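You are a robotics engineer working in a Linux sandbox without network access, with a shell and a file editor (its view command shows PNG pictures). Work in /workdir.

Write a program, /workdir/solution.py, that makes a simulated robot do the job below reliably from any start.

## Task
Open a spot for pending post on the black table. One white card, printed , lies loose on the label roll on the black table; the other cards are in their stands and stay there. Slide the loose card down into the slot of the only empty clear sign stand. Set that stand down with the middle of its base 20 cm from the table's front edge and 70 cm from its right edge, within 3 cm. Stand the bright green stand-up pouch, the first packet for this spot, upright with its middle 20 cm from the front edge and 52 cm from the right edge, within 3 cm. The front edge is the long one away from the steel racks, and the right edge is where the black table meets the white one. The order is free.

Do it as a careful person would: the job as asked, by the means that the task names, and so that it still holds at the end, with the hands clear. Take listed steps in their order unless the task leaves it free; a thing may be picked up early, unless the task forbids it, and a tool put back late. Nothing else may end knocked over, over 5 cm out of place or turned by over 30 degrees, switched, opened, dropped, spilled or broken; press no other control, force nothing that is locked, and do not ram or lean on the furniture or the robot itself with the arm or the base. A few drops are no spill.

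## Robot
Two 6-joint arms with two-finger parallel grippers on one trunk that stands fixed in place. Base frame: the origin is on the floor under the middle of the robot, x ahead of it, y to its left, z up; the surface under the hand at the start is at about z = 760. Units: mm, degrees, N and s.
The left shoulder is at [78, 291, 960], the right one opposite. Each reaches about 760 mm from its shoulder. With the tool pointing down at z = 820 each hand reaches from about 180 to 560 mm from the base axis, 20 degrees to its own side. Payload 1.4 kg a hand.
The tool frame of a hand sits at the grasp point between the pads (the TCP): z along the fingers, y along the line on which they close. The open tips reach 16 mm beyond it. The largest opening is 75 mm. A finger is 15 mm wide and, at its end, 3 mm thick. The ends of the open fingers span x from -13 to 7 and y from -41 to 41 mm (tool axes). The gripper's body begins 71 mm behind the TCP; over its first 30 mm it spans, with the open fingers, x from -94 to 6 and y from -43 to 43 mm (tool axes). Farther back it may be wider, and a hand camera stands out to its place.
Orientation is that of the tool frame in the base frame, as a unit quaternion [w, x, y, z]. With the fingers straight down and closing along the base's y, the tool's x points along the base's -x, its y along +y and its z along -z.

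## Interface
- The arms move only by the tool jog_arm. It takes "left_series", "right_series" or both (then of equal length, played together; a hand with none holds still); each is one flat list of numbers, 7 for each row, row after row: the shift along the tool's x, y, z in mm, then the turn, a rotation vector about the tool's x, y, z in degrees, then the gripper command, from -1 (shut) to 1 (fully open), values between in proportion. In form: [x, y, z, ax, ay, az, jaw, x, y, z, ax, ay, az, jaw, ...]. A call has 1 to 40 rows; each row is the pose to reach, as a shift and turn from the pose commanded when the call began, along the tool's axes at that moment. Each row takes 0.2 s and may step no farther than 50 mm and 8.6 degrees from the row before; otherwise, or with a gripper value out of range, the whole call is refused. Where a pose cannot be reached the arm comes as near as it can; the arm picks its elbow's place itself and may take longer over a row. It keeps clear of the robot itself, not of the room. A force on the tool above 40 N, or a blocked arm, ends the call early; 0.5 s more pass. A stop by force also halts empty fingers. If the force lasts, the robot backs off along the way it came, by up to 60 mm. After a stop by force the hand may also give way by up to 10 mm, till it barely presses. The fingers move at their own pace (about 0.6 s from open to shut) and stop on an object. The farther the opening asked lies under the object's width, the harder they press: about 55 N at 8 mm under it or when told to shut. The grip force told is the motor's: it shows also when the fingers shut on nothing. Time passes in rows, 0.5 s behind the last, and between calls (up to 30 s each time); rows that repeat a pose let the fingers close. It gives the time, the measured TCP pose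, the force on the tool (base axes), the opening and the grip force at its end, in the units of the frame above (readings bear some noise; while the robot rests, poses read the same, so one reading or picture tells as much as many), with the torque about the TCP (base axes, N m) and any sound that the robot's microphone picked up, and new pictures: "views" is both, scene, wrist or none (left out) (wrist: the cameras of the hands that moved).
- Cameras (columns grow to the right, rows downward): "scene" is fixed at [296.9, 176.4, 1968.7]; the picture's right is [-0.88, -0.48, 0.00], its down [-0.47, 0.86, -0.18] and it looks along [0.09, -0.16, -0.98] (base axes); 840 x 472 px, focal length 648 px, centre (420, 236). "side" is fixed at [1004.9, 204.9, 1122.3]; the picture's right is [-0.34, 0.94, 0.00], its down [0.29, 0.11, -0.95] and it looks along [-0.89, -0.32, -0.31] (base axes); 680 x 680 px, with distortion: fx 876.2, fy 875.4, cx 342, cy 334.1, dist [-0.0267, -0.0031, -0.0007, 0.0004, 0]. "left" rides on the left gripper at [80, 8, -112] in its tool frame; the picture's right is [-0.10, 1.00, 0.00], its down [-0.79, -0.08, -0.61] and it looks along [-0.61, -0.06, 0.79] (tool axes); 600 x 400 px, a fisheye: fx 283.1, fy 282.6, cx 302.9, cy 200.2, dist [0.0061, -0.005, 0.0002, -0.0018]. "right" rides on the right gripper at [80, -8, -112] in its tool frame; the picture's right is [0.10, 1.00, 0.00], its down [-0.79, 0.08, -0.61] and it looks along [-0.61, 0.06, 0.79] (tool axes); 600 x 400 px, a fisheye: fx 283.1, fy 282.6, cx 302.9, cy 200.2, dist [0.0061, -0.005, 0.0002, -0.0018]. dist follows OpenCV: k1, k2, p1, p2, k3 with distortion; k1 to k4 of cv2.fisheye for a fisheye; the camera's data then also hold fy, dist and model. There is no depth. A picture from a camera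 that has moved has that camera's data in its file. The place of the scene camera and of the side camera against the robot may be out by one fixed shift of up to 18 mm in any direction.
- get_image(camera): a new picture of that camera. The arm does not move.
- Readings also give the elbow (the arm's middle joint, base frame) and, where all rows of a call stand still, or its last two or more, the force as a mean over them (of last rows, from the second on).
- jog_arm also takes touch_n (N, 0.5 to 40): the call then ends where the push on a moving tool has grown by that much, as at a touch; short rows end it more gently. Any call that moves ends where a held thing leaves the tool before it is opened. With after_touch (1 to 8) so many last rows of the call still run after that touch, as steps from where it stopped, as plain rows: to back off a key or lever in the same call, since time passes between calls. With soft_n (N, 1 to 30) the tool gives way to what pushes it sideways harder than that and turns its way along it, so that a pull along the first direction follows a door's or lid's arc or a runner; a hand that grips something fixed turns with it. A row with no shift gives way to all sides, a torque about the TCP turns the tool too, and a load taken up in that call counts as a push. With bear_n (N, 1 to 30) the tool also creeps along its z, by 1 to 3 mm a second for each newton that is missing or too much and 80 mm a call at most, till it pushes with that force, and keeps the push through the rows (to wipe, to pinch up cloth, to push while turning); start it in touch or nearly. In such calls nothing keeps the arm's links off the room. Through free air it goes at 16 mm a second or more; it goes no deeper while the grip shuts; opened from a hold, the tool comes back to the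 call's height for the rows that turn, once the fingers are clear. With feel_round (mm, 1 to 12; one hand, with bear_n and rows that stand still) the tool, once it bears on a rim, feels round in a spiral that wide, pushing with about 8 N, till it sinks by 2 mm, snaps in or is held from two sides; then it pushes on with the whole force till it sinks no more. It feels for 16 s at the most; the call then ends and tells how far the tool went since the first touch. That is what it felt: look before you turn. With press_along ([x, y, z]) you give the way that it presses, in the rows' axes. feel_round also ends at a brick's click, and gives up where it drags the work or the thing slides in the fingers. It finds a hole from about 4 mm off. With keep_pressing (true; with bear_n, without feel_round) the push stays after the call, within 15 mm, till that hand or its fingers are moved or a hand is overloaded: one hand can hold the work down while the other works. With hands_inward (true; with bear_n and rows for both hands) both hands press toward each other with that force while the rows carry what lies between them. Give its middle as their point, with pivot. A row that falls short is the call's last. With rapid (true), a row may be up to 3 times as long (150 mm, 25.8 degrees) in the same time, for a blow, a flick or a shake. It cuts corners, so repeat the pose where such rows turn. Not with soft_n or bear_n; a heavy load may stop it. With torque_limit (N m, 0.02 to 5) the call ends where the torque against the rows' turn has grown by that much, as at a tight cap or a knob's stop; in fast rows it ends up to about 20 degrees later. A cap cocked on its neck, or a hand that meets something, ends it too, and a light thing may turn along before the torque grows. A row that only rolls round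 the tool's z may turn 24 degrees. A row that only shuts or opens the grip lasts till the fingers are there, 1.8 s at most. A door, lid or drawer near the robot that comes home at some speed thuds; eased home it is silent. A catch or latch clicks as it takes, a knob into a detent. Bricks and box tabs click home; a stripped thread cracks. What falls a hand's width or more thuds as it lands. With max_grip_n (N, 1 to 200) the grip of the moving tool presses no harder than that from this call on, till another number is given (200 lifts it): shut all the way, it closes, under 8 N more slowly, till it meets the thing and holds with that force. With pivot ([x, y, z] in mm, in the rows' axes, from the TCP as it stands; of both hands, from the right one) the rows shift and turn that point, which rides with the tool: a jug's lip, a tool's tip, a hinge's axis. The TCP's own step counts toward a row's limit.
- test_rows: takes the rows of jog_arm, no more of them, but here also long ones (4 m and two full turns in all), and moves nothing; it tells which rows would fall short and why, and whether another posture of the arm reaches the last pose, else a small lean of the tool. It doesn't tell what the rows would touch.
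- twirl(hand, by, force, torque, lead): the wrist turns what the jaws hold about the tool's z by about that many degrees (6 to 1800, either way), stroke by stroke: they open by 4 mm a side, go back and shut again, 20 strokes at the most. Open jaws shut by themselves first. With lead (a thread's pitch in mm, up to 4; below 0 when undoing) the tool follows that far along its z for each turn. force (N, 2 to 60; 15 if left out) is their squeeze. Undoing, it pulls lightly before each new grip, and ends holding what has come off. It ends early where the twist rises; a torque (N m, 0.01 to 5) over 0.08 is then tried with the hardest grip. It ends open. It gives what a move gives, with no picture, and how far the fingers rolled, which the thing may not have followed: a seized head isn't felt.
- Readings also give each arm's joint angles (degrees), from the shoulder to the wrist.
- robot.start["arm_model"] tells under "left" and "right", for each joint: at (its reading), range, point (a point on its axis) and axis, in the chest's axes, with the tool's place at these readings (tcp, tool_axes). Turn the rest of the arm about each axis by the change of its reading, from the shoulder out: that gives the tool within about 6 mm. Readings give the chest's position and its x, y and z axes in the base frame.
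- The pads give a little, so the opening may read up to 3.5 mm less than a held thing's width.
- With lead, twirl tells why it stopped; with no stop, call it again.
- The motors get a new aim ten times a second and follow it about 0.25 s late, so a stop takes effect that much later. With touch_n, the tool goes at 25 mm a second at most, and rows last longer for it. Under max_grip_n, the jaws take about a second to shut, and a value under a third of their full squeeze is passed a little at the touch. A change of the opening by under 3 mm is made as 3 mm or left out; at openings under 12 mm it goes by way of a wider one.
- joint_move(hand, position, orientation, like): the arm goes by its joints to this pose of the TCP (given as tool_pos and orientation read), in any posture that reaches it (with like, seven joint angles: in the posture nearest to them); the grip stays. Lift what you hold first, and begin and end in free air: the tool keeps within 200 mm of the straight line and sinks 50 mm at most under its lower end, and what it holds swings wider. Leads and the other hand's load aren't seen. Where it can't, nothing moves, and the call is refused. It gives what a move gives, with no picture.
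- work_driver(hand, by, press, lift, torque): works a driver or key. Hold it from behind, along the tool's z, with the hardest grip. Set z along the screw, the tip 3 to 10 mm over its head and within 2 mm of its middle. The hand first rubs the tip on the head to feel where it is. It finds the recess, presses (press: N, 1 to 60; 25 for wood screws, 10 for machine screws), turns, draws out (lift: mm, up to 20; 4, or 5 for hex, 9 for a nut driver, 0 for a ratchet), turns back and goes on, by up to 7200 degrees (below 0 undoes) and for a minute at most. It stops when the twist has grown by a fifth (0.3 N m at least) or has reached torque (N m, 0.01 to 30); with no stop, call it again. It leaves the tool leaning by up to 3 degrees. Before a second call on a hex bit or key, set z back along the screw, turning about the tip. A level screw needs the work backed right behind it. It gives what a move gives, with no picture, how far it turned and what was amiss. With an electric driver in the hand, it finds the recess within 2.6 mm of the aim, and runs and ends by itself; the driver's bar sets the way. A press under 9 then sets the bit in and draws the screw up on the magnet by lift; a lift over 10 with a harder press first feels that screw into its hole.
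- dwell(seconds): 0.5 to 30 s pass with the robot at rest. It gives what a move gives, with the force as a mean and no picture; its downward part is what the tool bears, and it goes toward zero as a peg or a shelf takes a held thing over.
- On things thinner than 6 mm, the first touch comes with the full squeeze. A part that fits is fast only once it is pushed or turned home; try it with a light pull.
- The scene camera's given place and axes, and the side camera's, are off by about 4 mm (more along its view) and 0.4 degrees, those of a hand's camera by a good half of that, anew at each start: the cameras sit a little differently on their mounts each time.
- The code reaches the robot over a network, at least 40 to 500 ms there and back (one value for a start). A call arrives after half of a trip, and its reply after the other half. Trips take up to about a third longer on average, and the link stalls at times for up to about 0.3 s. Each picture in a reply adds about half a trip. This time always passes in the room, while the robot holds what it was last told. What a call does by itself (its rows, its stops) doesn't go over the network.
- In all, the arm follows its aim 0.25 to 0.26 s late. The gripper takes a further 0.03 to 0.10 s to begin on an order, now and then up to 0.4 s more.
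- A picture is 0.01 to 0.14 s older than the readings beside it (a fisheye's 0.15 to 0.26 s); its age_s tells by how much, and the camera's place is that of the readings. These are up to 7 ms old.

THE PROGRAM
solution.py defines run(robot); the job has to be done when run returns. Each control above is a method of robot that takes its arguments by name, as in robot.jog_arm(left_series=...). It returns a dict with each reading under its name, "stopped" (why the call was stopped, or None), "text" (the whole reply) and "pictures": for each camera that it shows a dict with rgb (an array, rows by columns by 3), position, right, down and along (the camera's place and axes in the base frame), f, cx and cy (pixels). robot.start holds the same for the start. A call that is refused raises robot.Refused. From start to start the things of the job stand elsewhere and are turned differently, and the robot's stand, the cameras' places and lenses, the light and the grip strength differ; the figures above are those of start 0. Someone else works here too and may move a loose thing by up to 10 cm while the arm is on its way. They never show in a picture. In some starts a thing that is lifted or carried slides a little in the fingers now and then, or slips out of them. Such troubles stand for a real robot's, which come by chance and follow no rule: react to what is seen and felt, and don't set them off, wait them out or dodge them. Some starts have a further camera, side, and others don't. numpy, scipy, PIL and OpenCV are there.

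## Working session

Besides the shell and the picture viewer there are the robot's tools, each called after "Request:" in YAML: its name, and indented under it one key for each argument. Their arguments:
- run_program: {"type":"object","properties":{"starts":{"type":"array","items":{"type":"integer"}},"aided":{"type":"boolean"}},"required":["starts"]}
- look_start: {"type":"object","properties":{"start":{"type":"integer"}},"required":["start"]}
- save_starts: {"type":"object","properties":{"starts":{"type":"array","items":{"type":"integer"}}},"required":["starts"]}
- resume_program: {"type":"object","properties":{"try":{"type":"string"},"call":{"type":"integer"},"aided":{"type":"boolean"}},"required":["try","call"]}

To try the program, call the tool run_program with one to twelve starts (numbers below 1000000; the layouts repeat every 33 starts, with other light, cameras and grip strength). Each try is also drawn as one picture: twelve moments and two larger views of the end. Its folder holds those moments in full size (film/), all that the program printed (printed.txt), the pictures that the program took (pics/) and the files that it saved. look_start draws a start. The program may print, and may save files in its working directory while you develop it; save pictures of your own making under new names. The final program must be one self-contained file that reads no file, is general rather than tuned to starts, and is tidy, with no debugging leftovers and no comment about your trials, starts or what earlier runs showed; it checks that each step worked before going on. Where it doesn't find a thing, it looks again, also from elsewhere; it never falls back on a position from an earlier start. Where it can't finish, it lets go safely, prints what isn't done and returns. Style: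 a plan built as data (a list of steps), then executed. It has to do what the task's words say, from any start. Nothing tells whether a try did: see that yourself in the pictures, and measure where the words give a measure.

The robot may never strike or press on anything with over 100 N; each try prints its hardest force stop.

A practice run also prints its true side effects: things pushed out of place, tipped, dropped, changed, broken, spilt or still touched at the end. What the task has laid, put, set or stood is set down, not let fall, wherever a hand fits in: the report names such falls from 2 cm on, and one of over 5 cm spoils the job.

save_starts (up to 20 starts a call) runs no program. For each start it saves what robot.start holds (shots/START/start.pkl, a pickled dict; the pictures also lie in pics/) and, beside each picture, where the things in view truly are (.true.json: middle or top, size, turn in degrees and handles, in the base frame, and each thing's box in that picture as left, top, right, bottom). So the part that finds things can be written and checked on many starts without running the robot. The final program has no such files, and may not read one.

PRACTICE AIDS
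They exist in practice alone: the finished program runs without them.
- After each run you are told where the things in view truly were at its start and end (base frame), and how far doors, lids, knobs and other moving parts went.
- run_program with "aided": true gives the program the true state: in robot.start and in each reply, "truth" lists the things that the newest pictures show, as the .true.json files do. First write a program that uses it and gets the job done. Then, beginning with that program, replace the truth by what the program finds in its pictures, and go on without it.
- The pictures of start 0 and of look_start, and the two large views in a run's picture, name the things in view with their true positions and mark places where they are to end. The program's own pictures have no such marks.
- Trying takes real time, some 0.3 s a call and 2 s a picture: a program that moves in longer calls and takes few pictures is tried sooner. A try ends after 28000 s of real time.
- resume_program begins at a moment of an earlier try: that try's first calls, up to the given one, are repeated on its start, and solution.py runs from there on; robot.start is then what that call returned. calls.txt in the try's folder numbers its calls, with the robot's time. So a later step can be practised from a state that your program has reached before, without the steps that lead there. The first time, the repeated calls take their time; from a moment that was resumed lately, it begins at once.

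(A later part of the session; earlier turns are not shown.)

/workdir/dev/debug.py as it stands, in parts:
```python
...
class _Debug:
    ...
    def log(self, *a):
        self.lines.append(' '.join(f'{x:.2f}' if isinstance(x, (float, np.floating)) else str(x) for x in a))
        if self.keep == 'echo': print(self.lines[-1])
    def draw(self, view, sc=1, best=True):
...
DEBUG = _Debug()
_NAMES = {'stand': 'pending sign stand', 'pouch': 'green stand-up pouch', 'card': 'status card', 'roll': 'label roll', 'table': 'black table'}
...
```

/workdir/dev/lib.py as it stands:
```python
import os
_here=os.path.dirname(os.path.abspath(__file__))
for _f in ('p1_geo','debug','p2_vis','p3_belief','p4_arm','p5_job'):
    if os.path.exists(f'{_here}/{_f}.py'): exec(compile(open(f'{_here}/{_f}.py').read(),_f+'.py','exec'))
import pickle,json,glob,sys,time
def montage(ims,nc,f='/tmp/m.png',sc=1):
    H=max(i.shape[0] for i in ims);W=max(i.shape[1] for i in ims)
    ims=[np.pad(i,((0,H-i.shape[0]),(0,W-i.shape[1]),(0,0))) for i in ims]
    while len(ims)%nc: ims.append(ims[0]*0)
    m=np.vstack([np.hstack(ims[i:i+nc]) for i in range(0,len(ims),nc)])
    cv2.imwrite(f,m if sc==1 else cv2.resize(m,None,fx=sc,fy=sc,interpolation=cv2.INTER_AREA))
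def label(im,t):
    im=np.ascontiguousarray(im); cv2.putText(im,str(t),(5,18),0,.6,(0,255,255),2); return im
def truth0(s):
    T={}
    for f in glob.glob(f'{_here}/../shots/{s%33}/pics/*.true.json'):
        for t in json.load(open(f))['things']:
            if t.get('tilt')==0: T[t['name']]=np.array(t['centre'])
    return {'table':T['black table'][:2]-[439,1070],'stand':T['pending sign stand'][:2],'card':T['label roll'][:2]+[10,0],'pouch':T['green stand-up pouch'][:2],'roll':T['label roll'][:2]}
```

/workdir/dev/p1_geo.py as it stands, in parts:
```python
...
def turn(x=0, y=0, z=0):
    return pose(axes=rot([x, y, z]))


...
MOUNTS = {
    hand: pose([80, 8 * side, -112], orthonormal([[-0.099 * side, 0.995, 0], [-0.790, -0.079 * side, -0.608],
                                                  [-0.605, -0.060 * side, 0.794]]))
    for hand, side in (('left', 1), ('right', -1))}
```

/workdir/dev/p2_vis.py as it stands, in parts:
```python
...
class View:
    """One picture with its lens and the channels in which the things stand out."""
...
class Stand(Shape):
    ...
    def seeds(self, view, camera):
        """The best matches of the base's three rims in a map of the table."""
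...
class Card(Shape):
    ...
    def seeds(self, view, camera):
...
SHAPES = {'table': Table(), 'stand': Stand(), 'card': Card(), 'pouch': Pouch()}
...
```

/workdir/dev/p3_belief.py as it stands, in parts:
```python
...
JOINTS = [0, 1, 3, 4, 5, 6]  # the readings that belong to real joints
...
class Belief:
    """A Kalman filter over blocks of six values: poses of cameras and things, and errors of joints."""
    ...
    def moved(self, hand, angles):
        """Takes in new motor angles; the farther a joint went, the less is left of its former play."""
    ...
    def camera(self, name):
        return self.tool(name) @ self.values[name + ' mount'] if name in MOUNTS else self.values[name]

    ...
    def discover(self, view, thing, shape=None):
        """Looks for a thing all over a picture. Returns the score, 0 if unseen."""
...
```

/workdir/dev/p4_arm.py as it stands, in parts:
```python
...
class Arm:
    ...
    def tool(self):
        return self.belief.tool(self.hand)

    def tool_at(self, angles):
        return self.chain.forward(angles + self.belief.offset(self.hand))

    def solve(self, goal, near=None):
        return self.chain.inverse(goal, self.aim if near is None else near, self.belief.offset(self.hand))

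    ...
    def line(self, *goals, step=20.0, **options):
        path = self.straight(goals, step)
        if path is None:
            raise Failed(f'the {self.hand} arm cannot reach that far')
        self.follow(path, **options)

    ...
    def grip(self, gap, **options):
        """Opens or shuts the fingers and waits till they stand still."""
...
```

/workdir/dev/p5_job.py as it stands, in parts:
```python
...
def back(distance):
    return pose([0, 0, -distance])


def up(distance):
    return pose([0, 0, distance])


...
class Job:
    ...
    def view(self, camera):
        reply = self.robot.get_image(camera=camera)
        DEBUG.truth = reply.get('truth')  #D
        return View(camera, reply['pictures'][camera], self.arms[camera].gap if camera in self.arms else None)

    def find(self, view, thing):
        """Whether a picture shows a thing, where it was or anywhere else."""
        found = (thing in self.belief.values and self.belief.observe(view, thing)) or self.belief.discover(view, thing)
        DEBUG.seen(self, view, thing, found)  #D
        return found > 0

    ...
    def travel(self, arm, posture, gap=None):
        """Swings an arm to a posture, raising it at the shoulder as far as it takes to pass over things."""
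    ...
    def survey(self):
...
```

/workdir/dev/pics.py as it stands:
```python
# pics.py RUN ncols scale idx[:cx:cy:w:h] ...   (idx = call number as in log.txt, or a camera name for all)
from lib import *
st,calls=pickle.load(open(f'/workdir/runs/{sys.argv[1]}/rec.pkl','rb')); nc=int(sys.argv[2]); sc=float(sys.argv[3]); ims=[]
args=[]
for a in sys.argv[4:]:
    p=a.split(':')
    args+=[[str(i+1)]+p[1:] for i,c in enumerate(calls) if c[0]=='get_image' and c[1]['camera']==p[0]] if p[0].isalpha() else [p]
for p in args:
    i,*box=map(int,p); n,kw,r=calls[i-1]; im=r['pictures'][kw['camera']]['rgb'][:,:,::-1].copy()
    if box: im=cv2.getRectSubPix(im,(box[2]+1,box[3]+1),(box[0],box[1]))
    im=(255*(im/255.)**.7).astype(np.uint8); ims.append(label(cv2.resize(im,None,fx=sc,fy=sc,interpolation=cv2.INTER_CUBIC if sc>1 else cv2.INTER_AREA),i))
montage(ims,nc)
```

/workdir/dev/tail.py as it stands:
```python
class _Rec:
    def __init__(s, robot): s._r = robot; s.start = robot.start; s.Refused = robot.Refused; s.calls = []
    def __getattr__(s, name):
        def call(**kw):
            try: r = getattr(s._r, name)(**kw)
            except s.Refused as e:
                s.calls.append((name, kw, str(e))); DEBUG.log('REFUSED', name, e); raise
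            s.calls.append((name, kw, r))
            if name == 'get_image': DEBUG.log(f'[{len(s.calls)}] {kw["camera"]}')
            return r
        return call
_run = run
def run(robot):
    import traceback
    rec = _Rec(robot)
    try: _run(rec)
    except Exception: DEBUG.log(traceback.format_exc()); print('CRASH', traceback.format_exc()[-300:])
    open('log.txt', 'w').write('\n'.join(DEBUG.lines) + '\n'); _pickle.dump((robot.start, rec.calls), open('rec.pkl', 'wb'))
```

View /tmp/m.png

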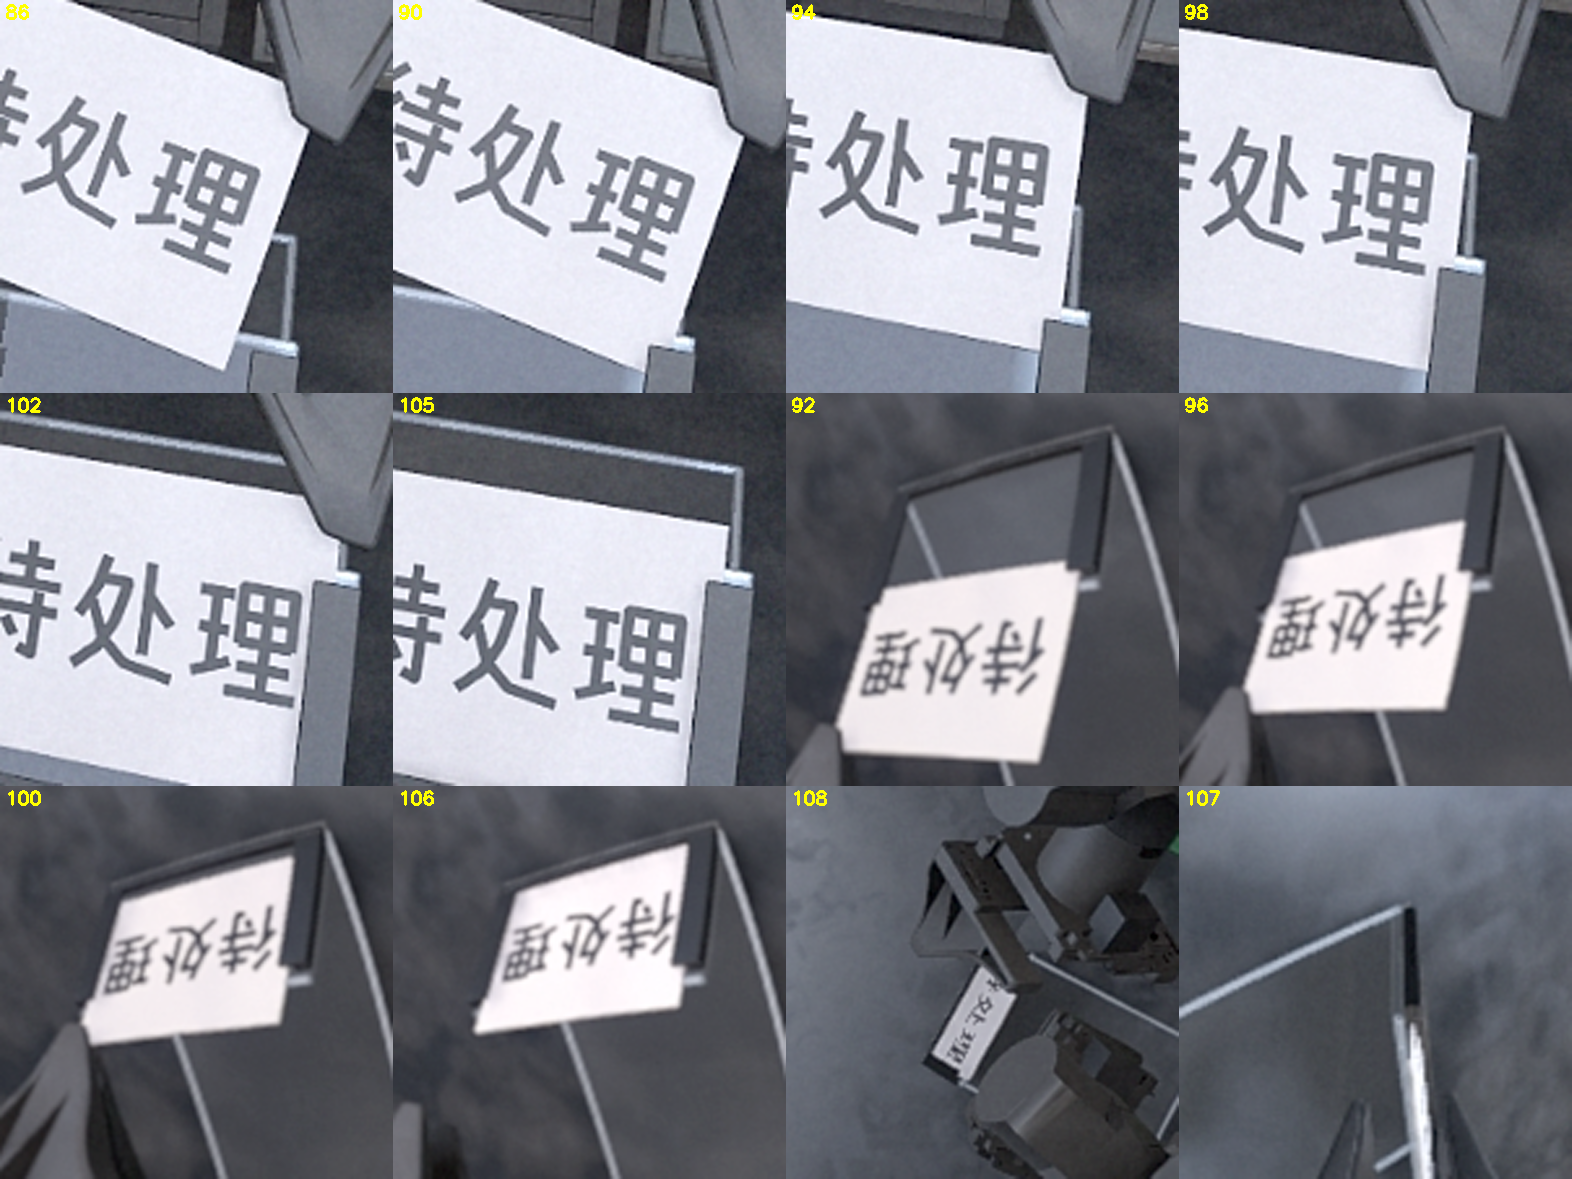

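```bash
cd /workdir/dev; python3 pics.py 007_start0 4 1.8 16:250:390:220:300 34:250:390:220:300 33:310:130:220:300 36:310:130:220:300; cp /tmp/m.png /tmp/a.png;  python3 pics.py 006_start0 4 1.8 46:300:470:220:300 34:250:390:220:300 33:310:130:220:300 36:310:130:220:300; python3 -c "
import cv2,numpy as np
cv2.imwrite('/tmp/m.png',np.vstack([cv2.imread('/tmp/a.png'),cv2.imread('/tmp/m.png')]))
import pickle
st,c=pickle.load(open('../runs/007_start0/rec.pkl','rb'))
for i in (16,34,42): print([t for t in c[i-1][2]['truth'] if 'pouch' in t['name']])
print(c[29][2]['text'])
"
```

```text
[{'name': 'green stand-up pouch', 'centre': [391.0, -104.0, 830.0], 'size': [53.0, 100.0, 140.0], 'yaw': -90.0, 'tilt': 0, 'foot_top_z': [760.0, 900.0]}]
[{'name': 'green stand-up pouch', 'centre': [388.0, -108.0, 830.0], 'corners': [[433.0, -131.0, 761.0], [434.0, -82.0, 761.0], [350.0, -87.0, 761.0], [347.0, -132.0, 761.0]], 'top_z': 899.0}]
[{'name': 'green stand-up pouch', 'centre': [491.0, -23.0, 828.0], 'corners': [[536.0, -47.0, 761.0], [538.0, 1.0, 761.0], [446.0, -8.0, 814.0], [449.0, -47.0, 761.0]], 'top_z': 897.0}]
t: 56.3
left_tool_pos: [257.4, 453.0, 1004.8]
left_orientation: [-0.008, 0.024, 1.0, 0.007]
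left_contact_force: [0.5, -1.2, -1.1]
left_mean force: [0.73, -0.43, -1.55]
left_moment: [-0.01, -0.06, -0.03]
left_finger_gap: 75.0
left_grip_force: 0.0
left_joint angles: [-31.3, 3.1, 0.0, 95.9, 81.2, 91.2, -34.1]
left_elbow: [89.1, 318.1, 1223.9]
right_tool_pos: [393.8, -105.6, 869.5]
right_orientation: [0.175, -0.016, 0.984, -0.004]
right_contact_force: [-1.1, -0.8, 0.1]
right_mean force: [-0.23, 0.07, 1.18]
right_moment: [0.0, 0.04, -0.04]
right_finger_gap: 6.6
right_grip_force: 10.6
right_joint angles: [31.7, 21.6, 0.0, 104.1, 37.0, 100.6, 28.3]
right_elbow: [159.9, -237.9, 1204.9]
right joints allow a turn about the tool's z of: [90.0, -150.0]
chest position: [0.0, 0.1, 959.8]
chest axes: [[1.0, 0.0, 0.0], [0.0, 1.0, 0.0], [0.0, 0.0, 1.0]]
```

View /tmp/m.png

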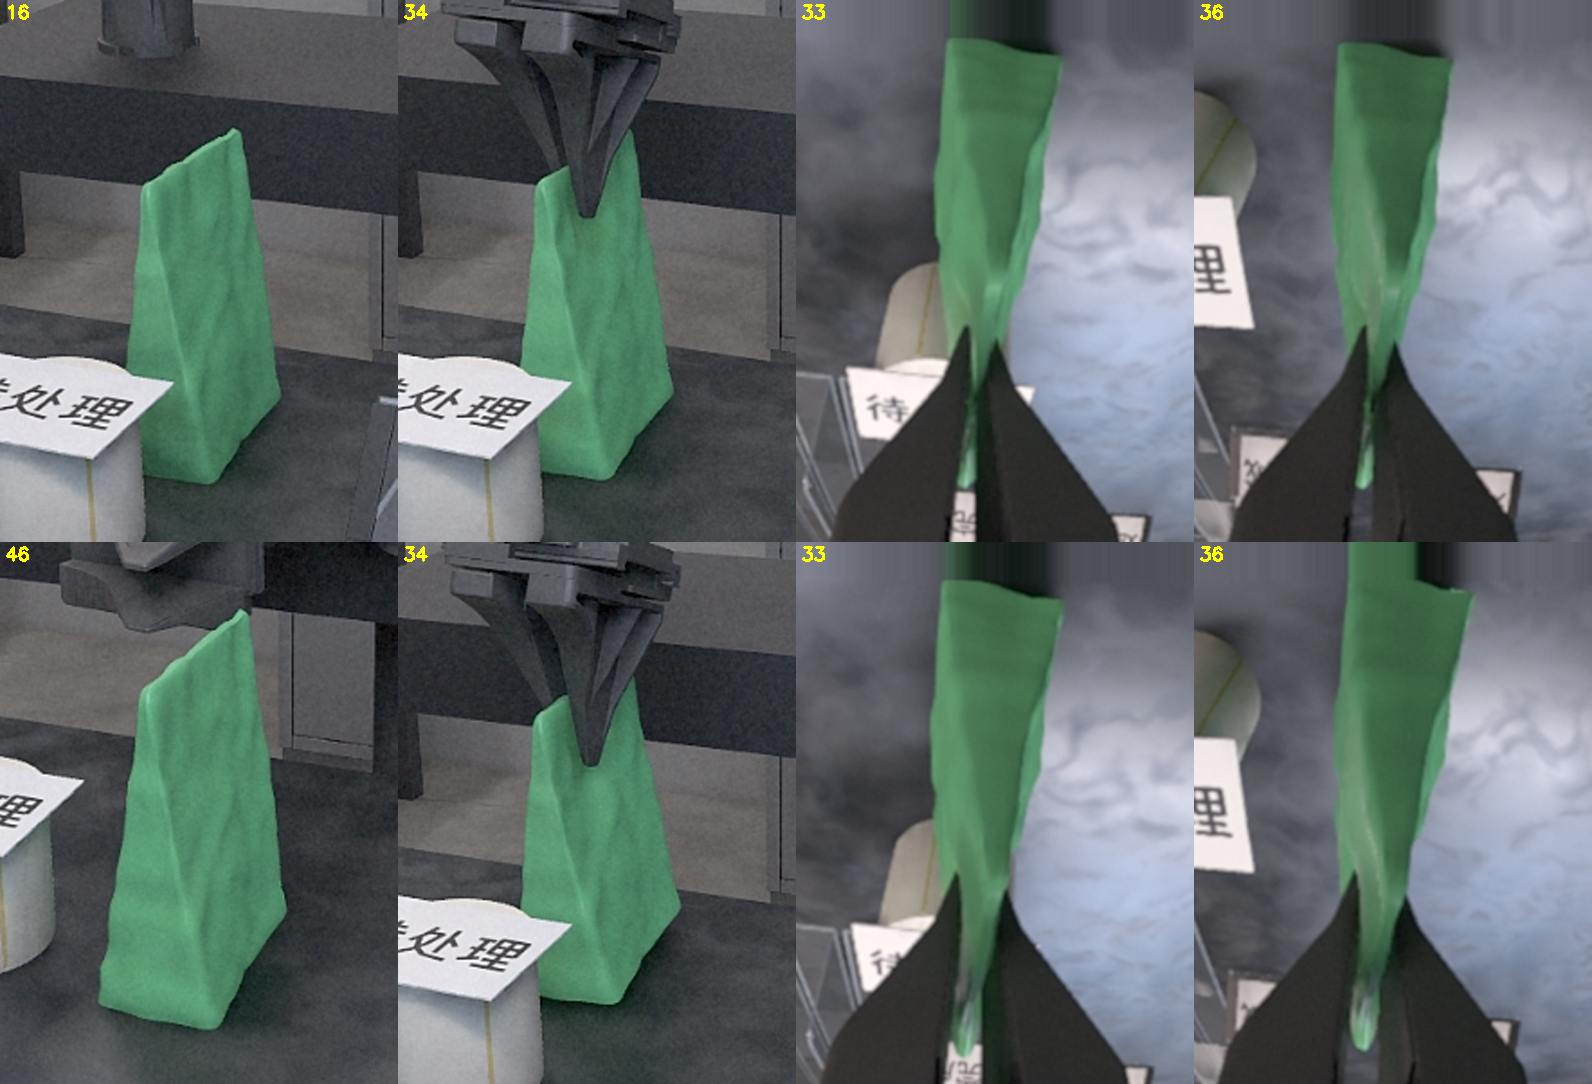

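```bash
cd /workdir/dev
cat > x1.py <<'E'
def run(robot):
    job = Job(robot); job.survey(); b = job.belief; arm = job.arms['right']
    def top():
        r = robot.get_image(camera='side'); t = [t for t in r['truth'] if t['name'] == _NAMES['pouch']][0]
        DEBUG.log('TOP', t['centre'], t.get('top_z'), 'tool', arm.tool[:3, 3], arm.gap)
    first = True
    for depth, force in ((42, 12), (42, 22), (28, 22), (58, 12), (58, 20)):
        frame = up(140 - depth) @ turn(y=172)
        if first: job.travel(arm, arm.solve(b['pouch'] @ frame @ back(80), arm.chain.at), gap=66); first = False
        job.find(job.view('right'), 'pouch')
        arm.line(b['pouch'] @ frame @ back(depth + 25), b['pouch'] @ frame, step=15)
        arm.grip(0., max_grip_n=force); DEBUG.log('TOP ----', depth, force, arm.tool[:3, 3], arm.gap)
        here = arm.tool_at(arm.aim)
        arm.line(up(45) @ here, step=8); top()
        arm.line(here, step=8); arm.grip(66); arm.line(here @ back(depth + 30))
    top()
E
cat p1_geo.py debug.py p2_vis.py p3_belief.py p4_arm.py p5_job.py x1.py tail.py > ../solution.py
```

```text
(no output)
```

Request:
run_program:
  starts: [1,2]
  aided: true

```text
start 1: the program ran to its end; ended at 92 s after 54 calls; force stops 0; side effects: none; picture: runs/008_start1/film.png
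truly, at the start (base frame, mm): status card middle [460.0, -120.0, 828.0], turned 90.0 degrees; pending sign stand slot top [476.0, 53.0, 767.0], turned 90.0 degrees; pending sign stand middle [394.0, 53.0, 786.0], turned 90.0 degrees; black table middle [679.0, 530.0, 380.0], turned -90.0 degrees; green stand-up pouch middle [336.0, -105.0, 830.0], turned -90.0 degrees; small kraft pending parcel middle [555.0, -440.0, 795.0], turned -88.0 degrees; label roll middle [450.0, -120.0, 793.0], turned -90.0 degrees; dented exception parcel middle [592.0, -615.0, 791.0], turned -95.0 degrees
truly, at the end (base frame, mm): status card middle [460.0, -120.0, 828.0], turned 90.0 degrees; pending sign stand slot top [476.0, 53.0, 767.0], turned 90.0 degrees; pending sign stand middle [394.0, 53.0, 786.0], turned 90.0 degrees; black table middle [679.0, 530.0, 380.0], turned -90.0 degrees; green stand-up pouch middle [343.0, -134.0, 828.0]; label roll middle [450.0, -120.0, 793.0], turned -90.0 degrees; small kraft pending parcel middle [555.0, -440.0, 795.0], turned -88.0 degrees; status card middle [738.0, -85.0, 793.0], turned -90.0 degrees

start 2: the program ran to its end; ended at 83 s after 53 calls; force stops 0; side effects: none; picture: runs/008_start2/film.png
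truly, at the start (base frame, mm): status card middle [560.0, -120.0, 828.0], turned 90.0 degrees; pending sign stand slot top [551.0, 59.0, 767.0], turned 90.0 degrees; pending sign stand middle [469.0, 59.0, 786.0], turned 90.0 degrees; black table middle [779.0, 530.0, 380.0], turned -90.0 degrees; green stand-up pouch middle [425.0, -124.0, 830.0], turned -90.0 degrees; label roll middle [550.0, -120.0, 793.0], turned -90.0 degrees; small kraft pending parcel middle [655.0, -440.0, 795.0], turned -88.0 degrees
truly, at the end (base frame, mm): status card middle [560.0, -120.0, 828.0], turned 90.0 degrees; pending sign stand slot top [551.0, 59.0, 767.0], turned 90.0 degrees; pending sign stand middle [469.0, 59.0, 786.0], turned 90.0 degrees; black table middle [779.0, 530.0, 380.0], turned -90.0 degrees; green stand-up pouch middle [445.0, -143.0, 828.0]; label roll middle [550.0, -120.0, 793.0], turned -90.0 degrees; small kraft pending parcel middle [655.0, -440.0, 795.0], turned -88.0 degrees; status card middle [838.0, -85.0, 793.0], turned -90.0 degrees
```

```bash
cd /workdir; for d in $(ls -d runs/* | tail -2); do echo $d; grep -E 'TOP|grip|see|Error|Failed' $d/log.txt | cut -c1-160; done
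```

```text
runs/008_start1
see scene card 0.83 [ 456.7 -114.5  827.5] 0.18 ([460.0, -120.0, 828.0], 90.0, 0)
see scene stand 1.00 [391.1  58.4 760. ] 0.50 ([394.0, 53.0, 786.0], 90.0, 0)
see scene pouch 1.00 [ 332.4 -100.2  760. ] -0.20 ([336.0, -105.0, 830.0], -90.0, 0)
see right table 1.00 [ 234.8 -540.8  760. ] 0.13 ([679.0, 530.0, 380.0], -90.0, 0)
see right pouch 1.00 [ 331.2 -103.8  760. ] 0.39 ([336.0, -105.0, 830.0], -90.0, 0)
   grip r t 20.00 [ 330.9 -103.2  856.1] 9.90 10.10 
   grip r t 21.00 [ 330.8 -103.1  856.1] 9.90 9.00 
TOP ---- 42 12 [ 330.82 -103.09  856.14] 9.90
TOP [334.0, -106.0, 867.0] 936.00 tool [ 329.47 -105.94  896.73] 9.90
   grip r t 26.90 [ 329.  -105.9  856.7] 65.80 0.10 
see right pouch 1.00 [ 332.1 -104.3  760. ] 0.53 ([334.0, -110.0, 828.0], None, None)
   grip r t 35.20 [ 332.2 -105.9  858.5] 6.00 19.10 
   grip r t 36.20 [ 332.2 -105.9  858.5] 6.00 18.50 
TOP ---- 42 22 [ 332.21 -105.86  858.52] 6.00
TOP [332.0, -111.0, 866.0] 936.00 tool [ 329.8  -106.43  897.18] 6.00
   grip r t 42.10 [ 331.7 -105.3  857.1] 66.20 0.00 
see right pouch 0.93 [ 332.8 -106.2  760. ] 0.72 ([327.0, -118.0, 828.0], None, None)
   grip r t 50.00 [ 330.  -108.4  869.5] 4.10 21.80 
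   grip r t 51.00 [ 330.  -109.3  869.4] 4.60 23.60 
TOP ---- 28 22 [ 330.04 -109.31  869.45] 4.60
TOP [335.0, -121.0, 870.0] 936.00 tool [ 329.76 -111.16  911.25] 4.10
   grip r t 56.90 [ 332.5 -108.2  870. ] 66.00 0.10 
see right pouch 0.96 [ 344.1 -128.4  760. ] 6.81 ([344.0, -132.0, 828.0], None, None)
   grip r t 66.20 [ 343.9 -129.4  842.6] 14.30 8.00 
   grip r t 67.20 [ 343.9 -129.4  842.6] 14.30 7.90 
TOP ---- 58 12 [ 343.91 -129.37  842.6 ] 14.30
TOP [343.0, -131.0, 865.0] 934.00 tool [ 343.81 -129.57  882.65] 14.00
   grip r t 73.10 [ 344.5 -128.6  842.2] 66.00 0.10 
see right pouch 0.99 [ 344.  -127.8  760. ] 7.57 ([344.0, -132.0, 828.0], None, None)
   grip r t 81.50 [ 344.2 -127.9  841.5] 10.80 15.40 
   grip r t 82.50 [ 344.  -128.1  841.2] 9.00 19.30 
   grip r t 83.50 [ 343.9 -128.1  841.2] 9.00 18.70 
TOP ---- 58 20 [ 343.93 -128.08  841.19] 9.00
TOP [342.0, -131.0, 867.0] 936.00 tool [ 342.75 -128.01  883.72] 9.00
   grip r t 89.30 [ 343.  -128.1  841.8] 66.00 0.00 
TOP [343.0, -134.0, 828.0] 897.00 tool [ 333.89 -126.57  931.99] 66.00
runs/008_start2
see scene card 0.84 [ 554.  -120.7  827.5] 0.20 ([560.0, -120.0, 828.0], 90.0, 0)
see scene stand 1.00 [463.5  58.6 760. ] 0.19 ([469.0, 59.0, 786.0], 90.0, 0)
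see scene pouch 1.00 [ 418.2 -126.2  760. ] -0.31 ([425.0, -124.0, 830.0], -90.0, 0)
see right table 0.80 [ 329.6 -185.8  760. ] 0.04 ([779.0, 530.0, 380.0], -90.0, 0)
see right pouch 0.98 [ 415.3 -124.3  760. ] 0.70 ([425.0, -124.0, 830.0], -90.0, 0)
   grip r t 18.00 [ 413.5 -124.6  854.2] 12.60 7.50 
   grip r t 19.30 [ 413.  -124.6  853.8] 10.60 9.90 
   grip r t 20.10 [ 413.2 -125.   853.8] 10.60 9.80 
TOP ---- 42 12 [ 413.24 -124.98  853.85] 10.60
TOP [421.0, -129.0, 863.0] 933.00 tool [ 412.15 -125.79  891.45] 10.60
   grip r t 25.10 [ 412.2 -125.7  855.3] 65.80 0.00 
see right pouch 0.93 [ 417.  -126.7  760. ] 0.06 ([418.0, -133.0, 828.0], None, None)
   grip r t 33.20 [ 414.4 -127.9  857.8] 6.20 20.20 
   grip r t 34.00 [ 414.4 -128.   857.8] 6.20 18.90 
TOP ---- 42 22 [ 414.44 -128.05  857.77] 6.20
TOP [418.0, -136.0, 860.0] 929.00 tool [ 412.99 -128.78  894.33] 5.90
   grip r t 38.90 [ 416.1 -128.4  857.4] 65.80 0.00 
see right pouch 0.87 [ 418.4 -127.9  760. ] 0.30 ([424.0, -140.0, 828.0], None, None)
   grip r t 46.80 [ 416.4 -131.   867.7] 3.10 34.10 
   grip r t 47.60 [ 413.  -132.   866.1] 3.90 26.10 
TOP ---- 28 22 [ 413.01 -131.99  866.13] 3.90
TOP [432.0, -143.0, 872.0] 938.00 tool [ 414.97 -132.29  911.62] 4.20
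   grip r t 52.40 [ 418.2 -131.4  868.9] 65.80 0.10 
see right pouch 0.97 [ 433.9 -145.3  760. ] -0.68 ([438.0, -149.0, 828.0], None, None)
   grip r t 60.80 [ 433.7 -145.6  841.8] 15.40 7.90 
   grip r t 61.80 [ 433.7 -145.6  841.8] 15.40 8.00 
TOP ---- 58 12 [ 433.73 -145.65  841.76] 15.40
TOP [436.0, -152.0, 863.0] 932.00 tool [ 431.35 -145.81  881.18] 15.40
   grip r t 67.50 [ 434.6 -144.8  842.9] 66.10 0.00 
see right pouch 0.75 [ 436.1 -143.   760. ] 0.16 ([440.0, -148.0, 828.0], None, None)
   grip r t 75.80 [ 434.9 -142.4  839.6] 12.30 14.50 
   grip r t 76.60 [ 435.1 -142.3  839.5] 11.50 15.50 
TOP ---- 58 20 [ 435.14 -142.3   839.47] 11.50
TOP [442.0, -146.0, 868.0] 936.00 tool [ 435.27 -142.18  882.46] 10.10
   grip r t 81.50 [ 434.2 -142.2  838.4] 65.80 0.00 
TOP [445.0, -143.0, 828.0] 897.00 tool [ 425.83 -140.85  935.56] 65.80
```

```bash
cd /workdir/dev
cat > t11.py <<'E'
from lib import *
DEBUG.keep=True; ims=[]
for run in sys.argv[1:]:
    st,calls=pickle.load(open(f'../runs/{run}/rec.pkl','rb')); B=Belief(st); DEBUG.fits=[]
    for h in MOUNTS: B.moved(h,np.array(calls[3][2][h+'_joint angles'])[JOINTS])
    r=View('right',calls[5][2]['pictures']['right'],75); print(run,B.discover(r,'table'),B['table'][:2,3],[(round(f[2].score,2)) for f in DEBUG.fits],[s[0][:2,3] for s in SHAPES['table'].seeds(r,B.camera('right'))])
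    ims+=[label(DEBUG.draw(r),run), cv2.resize(calls[4][2]['pictures']['scene']['rgb'][:,:,::-1],(712,400))]
montage(ims,2)
E
python3 t11.py 008_start1 008_start2
```

```text
008_start1 1.0 [ 246.65 -535.05] [np.float64(1.0), np.float64(0.2), np.float64(0.0)] [array([ 256., -538.]), array([ 536., -374.]), array([ 320., -126.])]Traceback (most recent call last):
  File "/workdir/dev/t11.py", line 5, in <module>
    for h in MOUNTS: B.moved(h,np.array(calls[3][2][h+'_joint angles'])[JOINTS])
                                        ~~~~~~~~~~~^^^^^^^^^^^^^^^^^^^
KeyError: 'left_joint angles'
```

View /tmp/m.png

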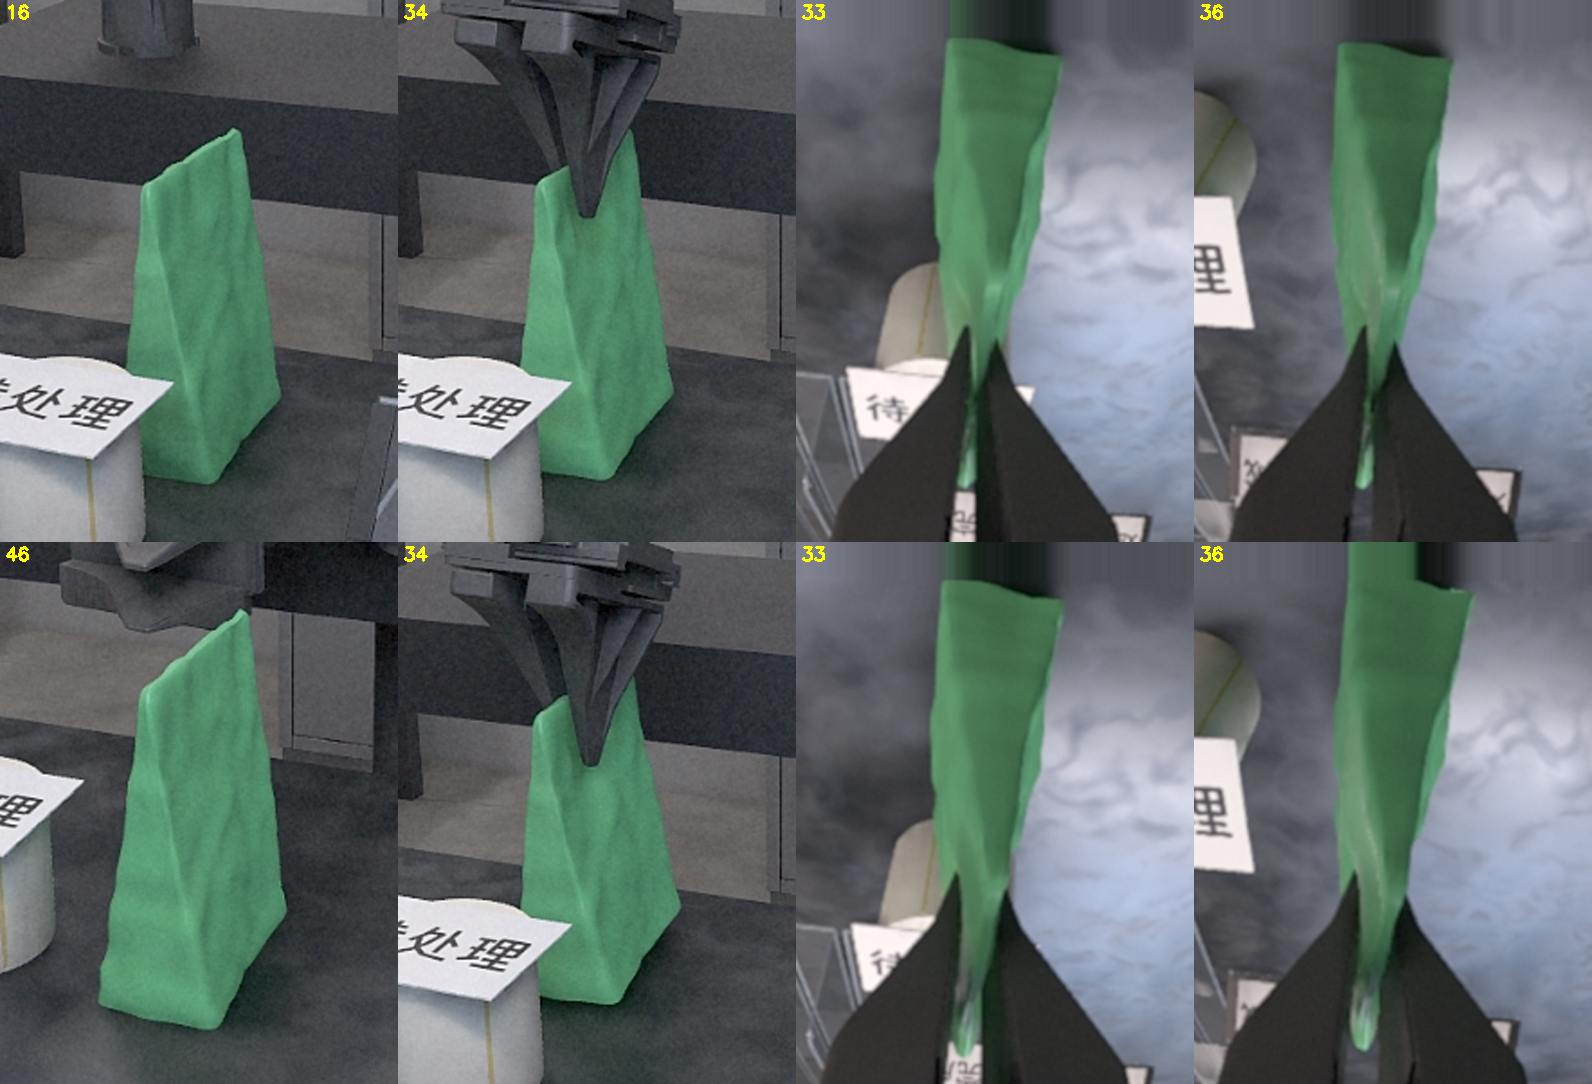

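```bash
cd /workdir/dev; head -8 ../runs/008_start2/log.txt | cut -c1-200; head -5 ../runs/008_start2/calls.txt; python3 - <<'E'
import pickle
for s in range(12):
    d=pickle.load(open(f'../shots/{s}/start.pkl','rb')); print(s,d['left_tool_pos'],d['right_tool_pos'],d['pictures']['scene']['position'])
E
sed -i "s/for h in MOUNTS: B.moved.*/k=[i for i,c in enumerate(calls) if c[0]=='get_image'][0]\n    for h in MOUNTS: B.moved(h,np.array(calls[k-1][2][h+'_joint angles'])[JOINTS])/; s/calls\[5\]/calls[k+1]/; s/calls\[4\]/calls[k]/" t11.py; python3 t11.py 008_start1 008_start2
```

```text
   l t 4.50 n 12 at [259.3 450.9 999.8] err [-0.7  0.9 -0.2] dq [ 0.15 -0.15  0.24 -0.19  0.6  -0.03] F [4.7, 4.4, 2.9] gap 75.00 0.00  
[3] scene
[4] right
see scene card 0.84 [ 554.  -120.7  827.5] 0.20 ([560.0, -120.0, 828.0], 90.0, 0)
see scene stand 1.00 [463.5  58.6 760. ] 0.19 ([469.0, 59.0, 786.0], 90.0, 0)
see scene pouch 1.00 [ 418.2 -126.2  760. ] -0.31 ([425.0, -124.0, 830.0], -90.0, 0)
see right table 0.80 [ 329.6 -185.8  760. ] 0.04 ([779.0, 530.0, 380.0], -90.0, 0)
   r t 11.40 n 17 at [ 405.3 -125.6  938.8] err [0.9 0.8 1.7] dq [ 0.06 -0.16 -0.16 -0.08  0.1   0.33] F [-7.3, -4.3, -2.1] gap 66.10 0.00  
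1 1.3 s joint_move
2 4.5 s jog_arm
3 4.5 s get_image
4 4.7 s get_image
5 7.5 s joint_move
0 [294.5, 154.0, 968.5] [298.0, -148.2, 968.5] [ 296.9  176.4 1968.7]
1 [347.7, 187.4, 969.0] [264.8, -463.0, 966.2] [ 374.3 -412.9 1659.4]
2 [307.8, 124.1, 968.9] [263.7, -463.1, 999.0] [ 415.8 -414.8 1673.9]
3 [314.8, 108.2, 969.6] [262.2, -466.1, 1001.1] [ 414.9   51.3 1691.2]
4 [302.0, 139.1, 989.6] [306.4, -124.0, 968.6] [ 580.3  150.5 1599.4]
5 [266.6, 54.2, 1009.7] [365.3, -215.9, 969.2] [ 554.7   58.  1620.2]
6 [315.7, 104.8, 969.9] [257.7, -465.5, 966.7] [ 241.8 -262.1 1703.2]
7 [313.8, 110.9, 969.9] [346.5, -191.4, 969.0] [ 415.8  112.7 1606.9]
8 [305.5, 126.4, 968.2] [293.3, -157.8, 1001.0] [ 483.    37.  1621.1]
9 [320.0, 96.2, 969.6] [258.2, -464.5, 1008.6] [ 451.3    5.6 1711.8]
10 [299.6, 150.0, 968.7] [347.6, -185.3, 968.6] [ 374.9   14.6 1625.1]
11 [266.4, 61.7, 969.0] [238.0, -489.5, 1000.2] [ 642.   -56.2 1667. ]
008_start1 1.0 [ 246.65 -535.05] [np.float64(1.0), np.float64(0.2), np.float64(0.0)] [array([ 256., -538.]), array([ 536., -374.]), array([ 320., -126.])]Traceback (most recent call last):
  File "/workdir/dev/t11.py", line 7, in <module>
    r=View('right',calls[k+1][2]['pictures']['right'],75); print(run,B.discover(r,'table'),B['table'][:2,3],[(round(f[2].score,2)) for f in DEBUG.fits],[s[0][:2,3] for s in SHAPES['table'].seeds(r,B.camera('right'))])
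                                                                                           ~^^^^^^^^^
  File "p3_belief.py", line 110, in __getitem__
    holder = self.holder[thing]
             ~~~~~~~~~~~^^^^^^^
KeyError: 'table'
```

View /tmp/m.png

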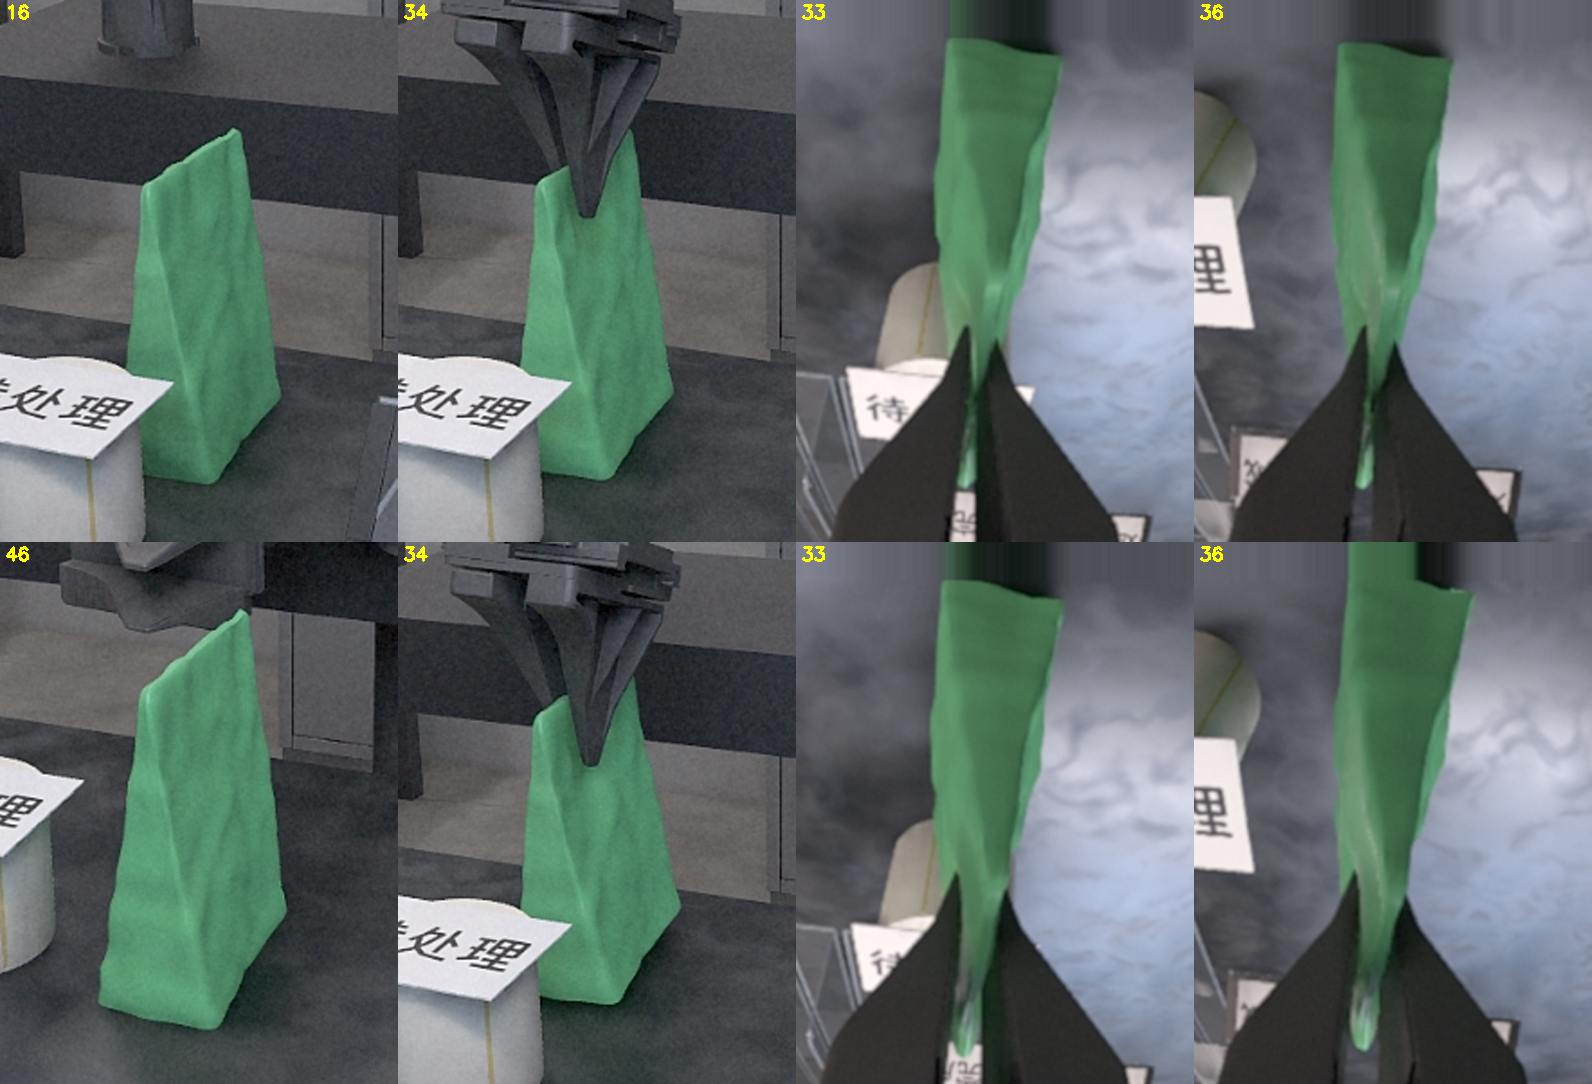

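```bash
cd /workdir/dev; rm /tmp/m.png; sed -i "s/B\['table'\]\[:2,3\],//" t11.py; python3 t11.py 008_start1 008_start2
```

```text
008_start1 1.0 [np.float64(1.0), np.float64(0.2), np.float64(0.0)] [array([ 256., -538.]), array([ 536., -374.]), array([ 320., -126.])]
008_start2 0.0 [np.float64(1.0), np.float64(0.81), np.float64(0.19)] [array([ 352., -550.]), array([ 364., -194.]), array([ 412., -150.])]
```

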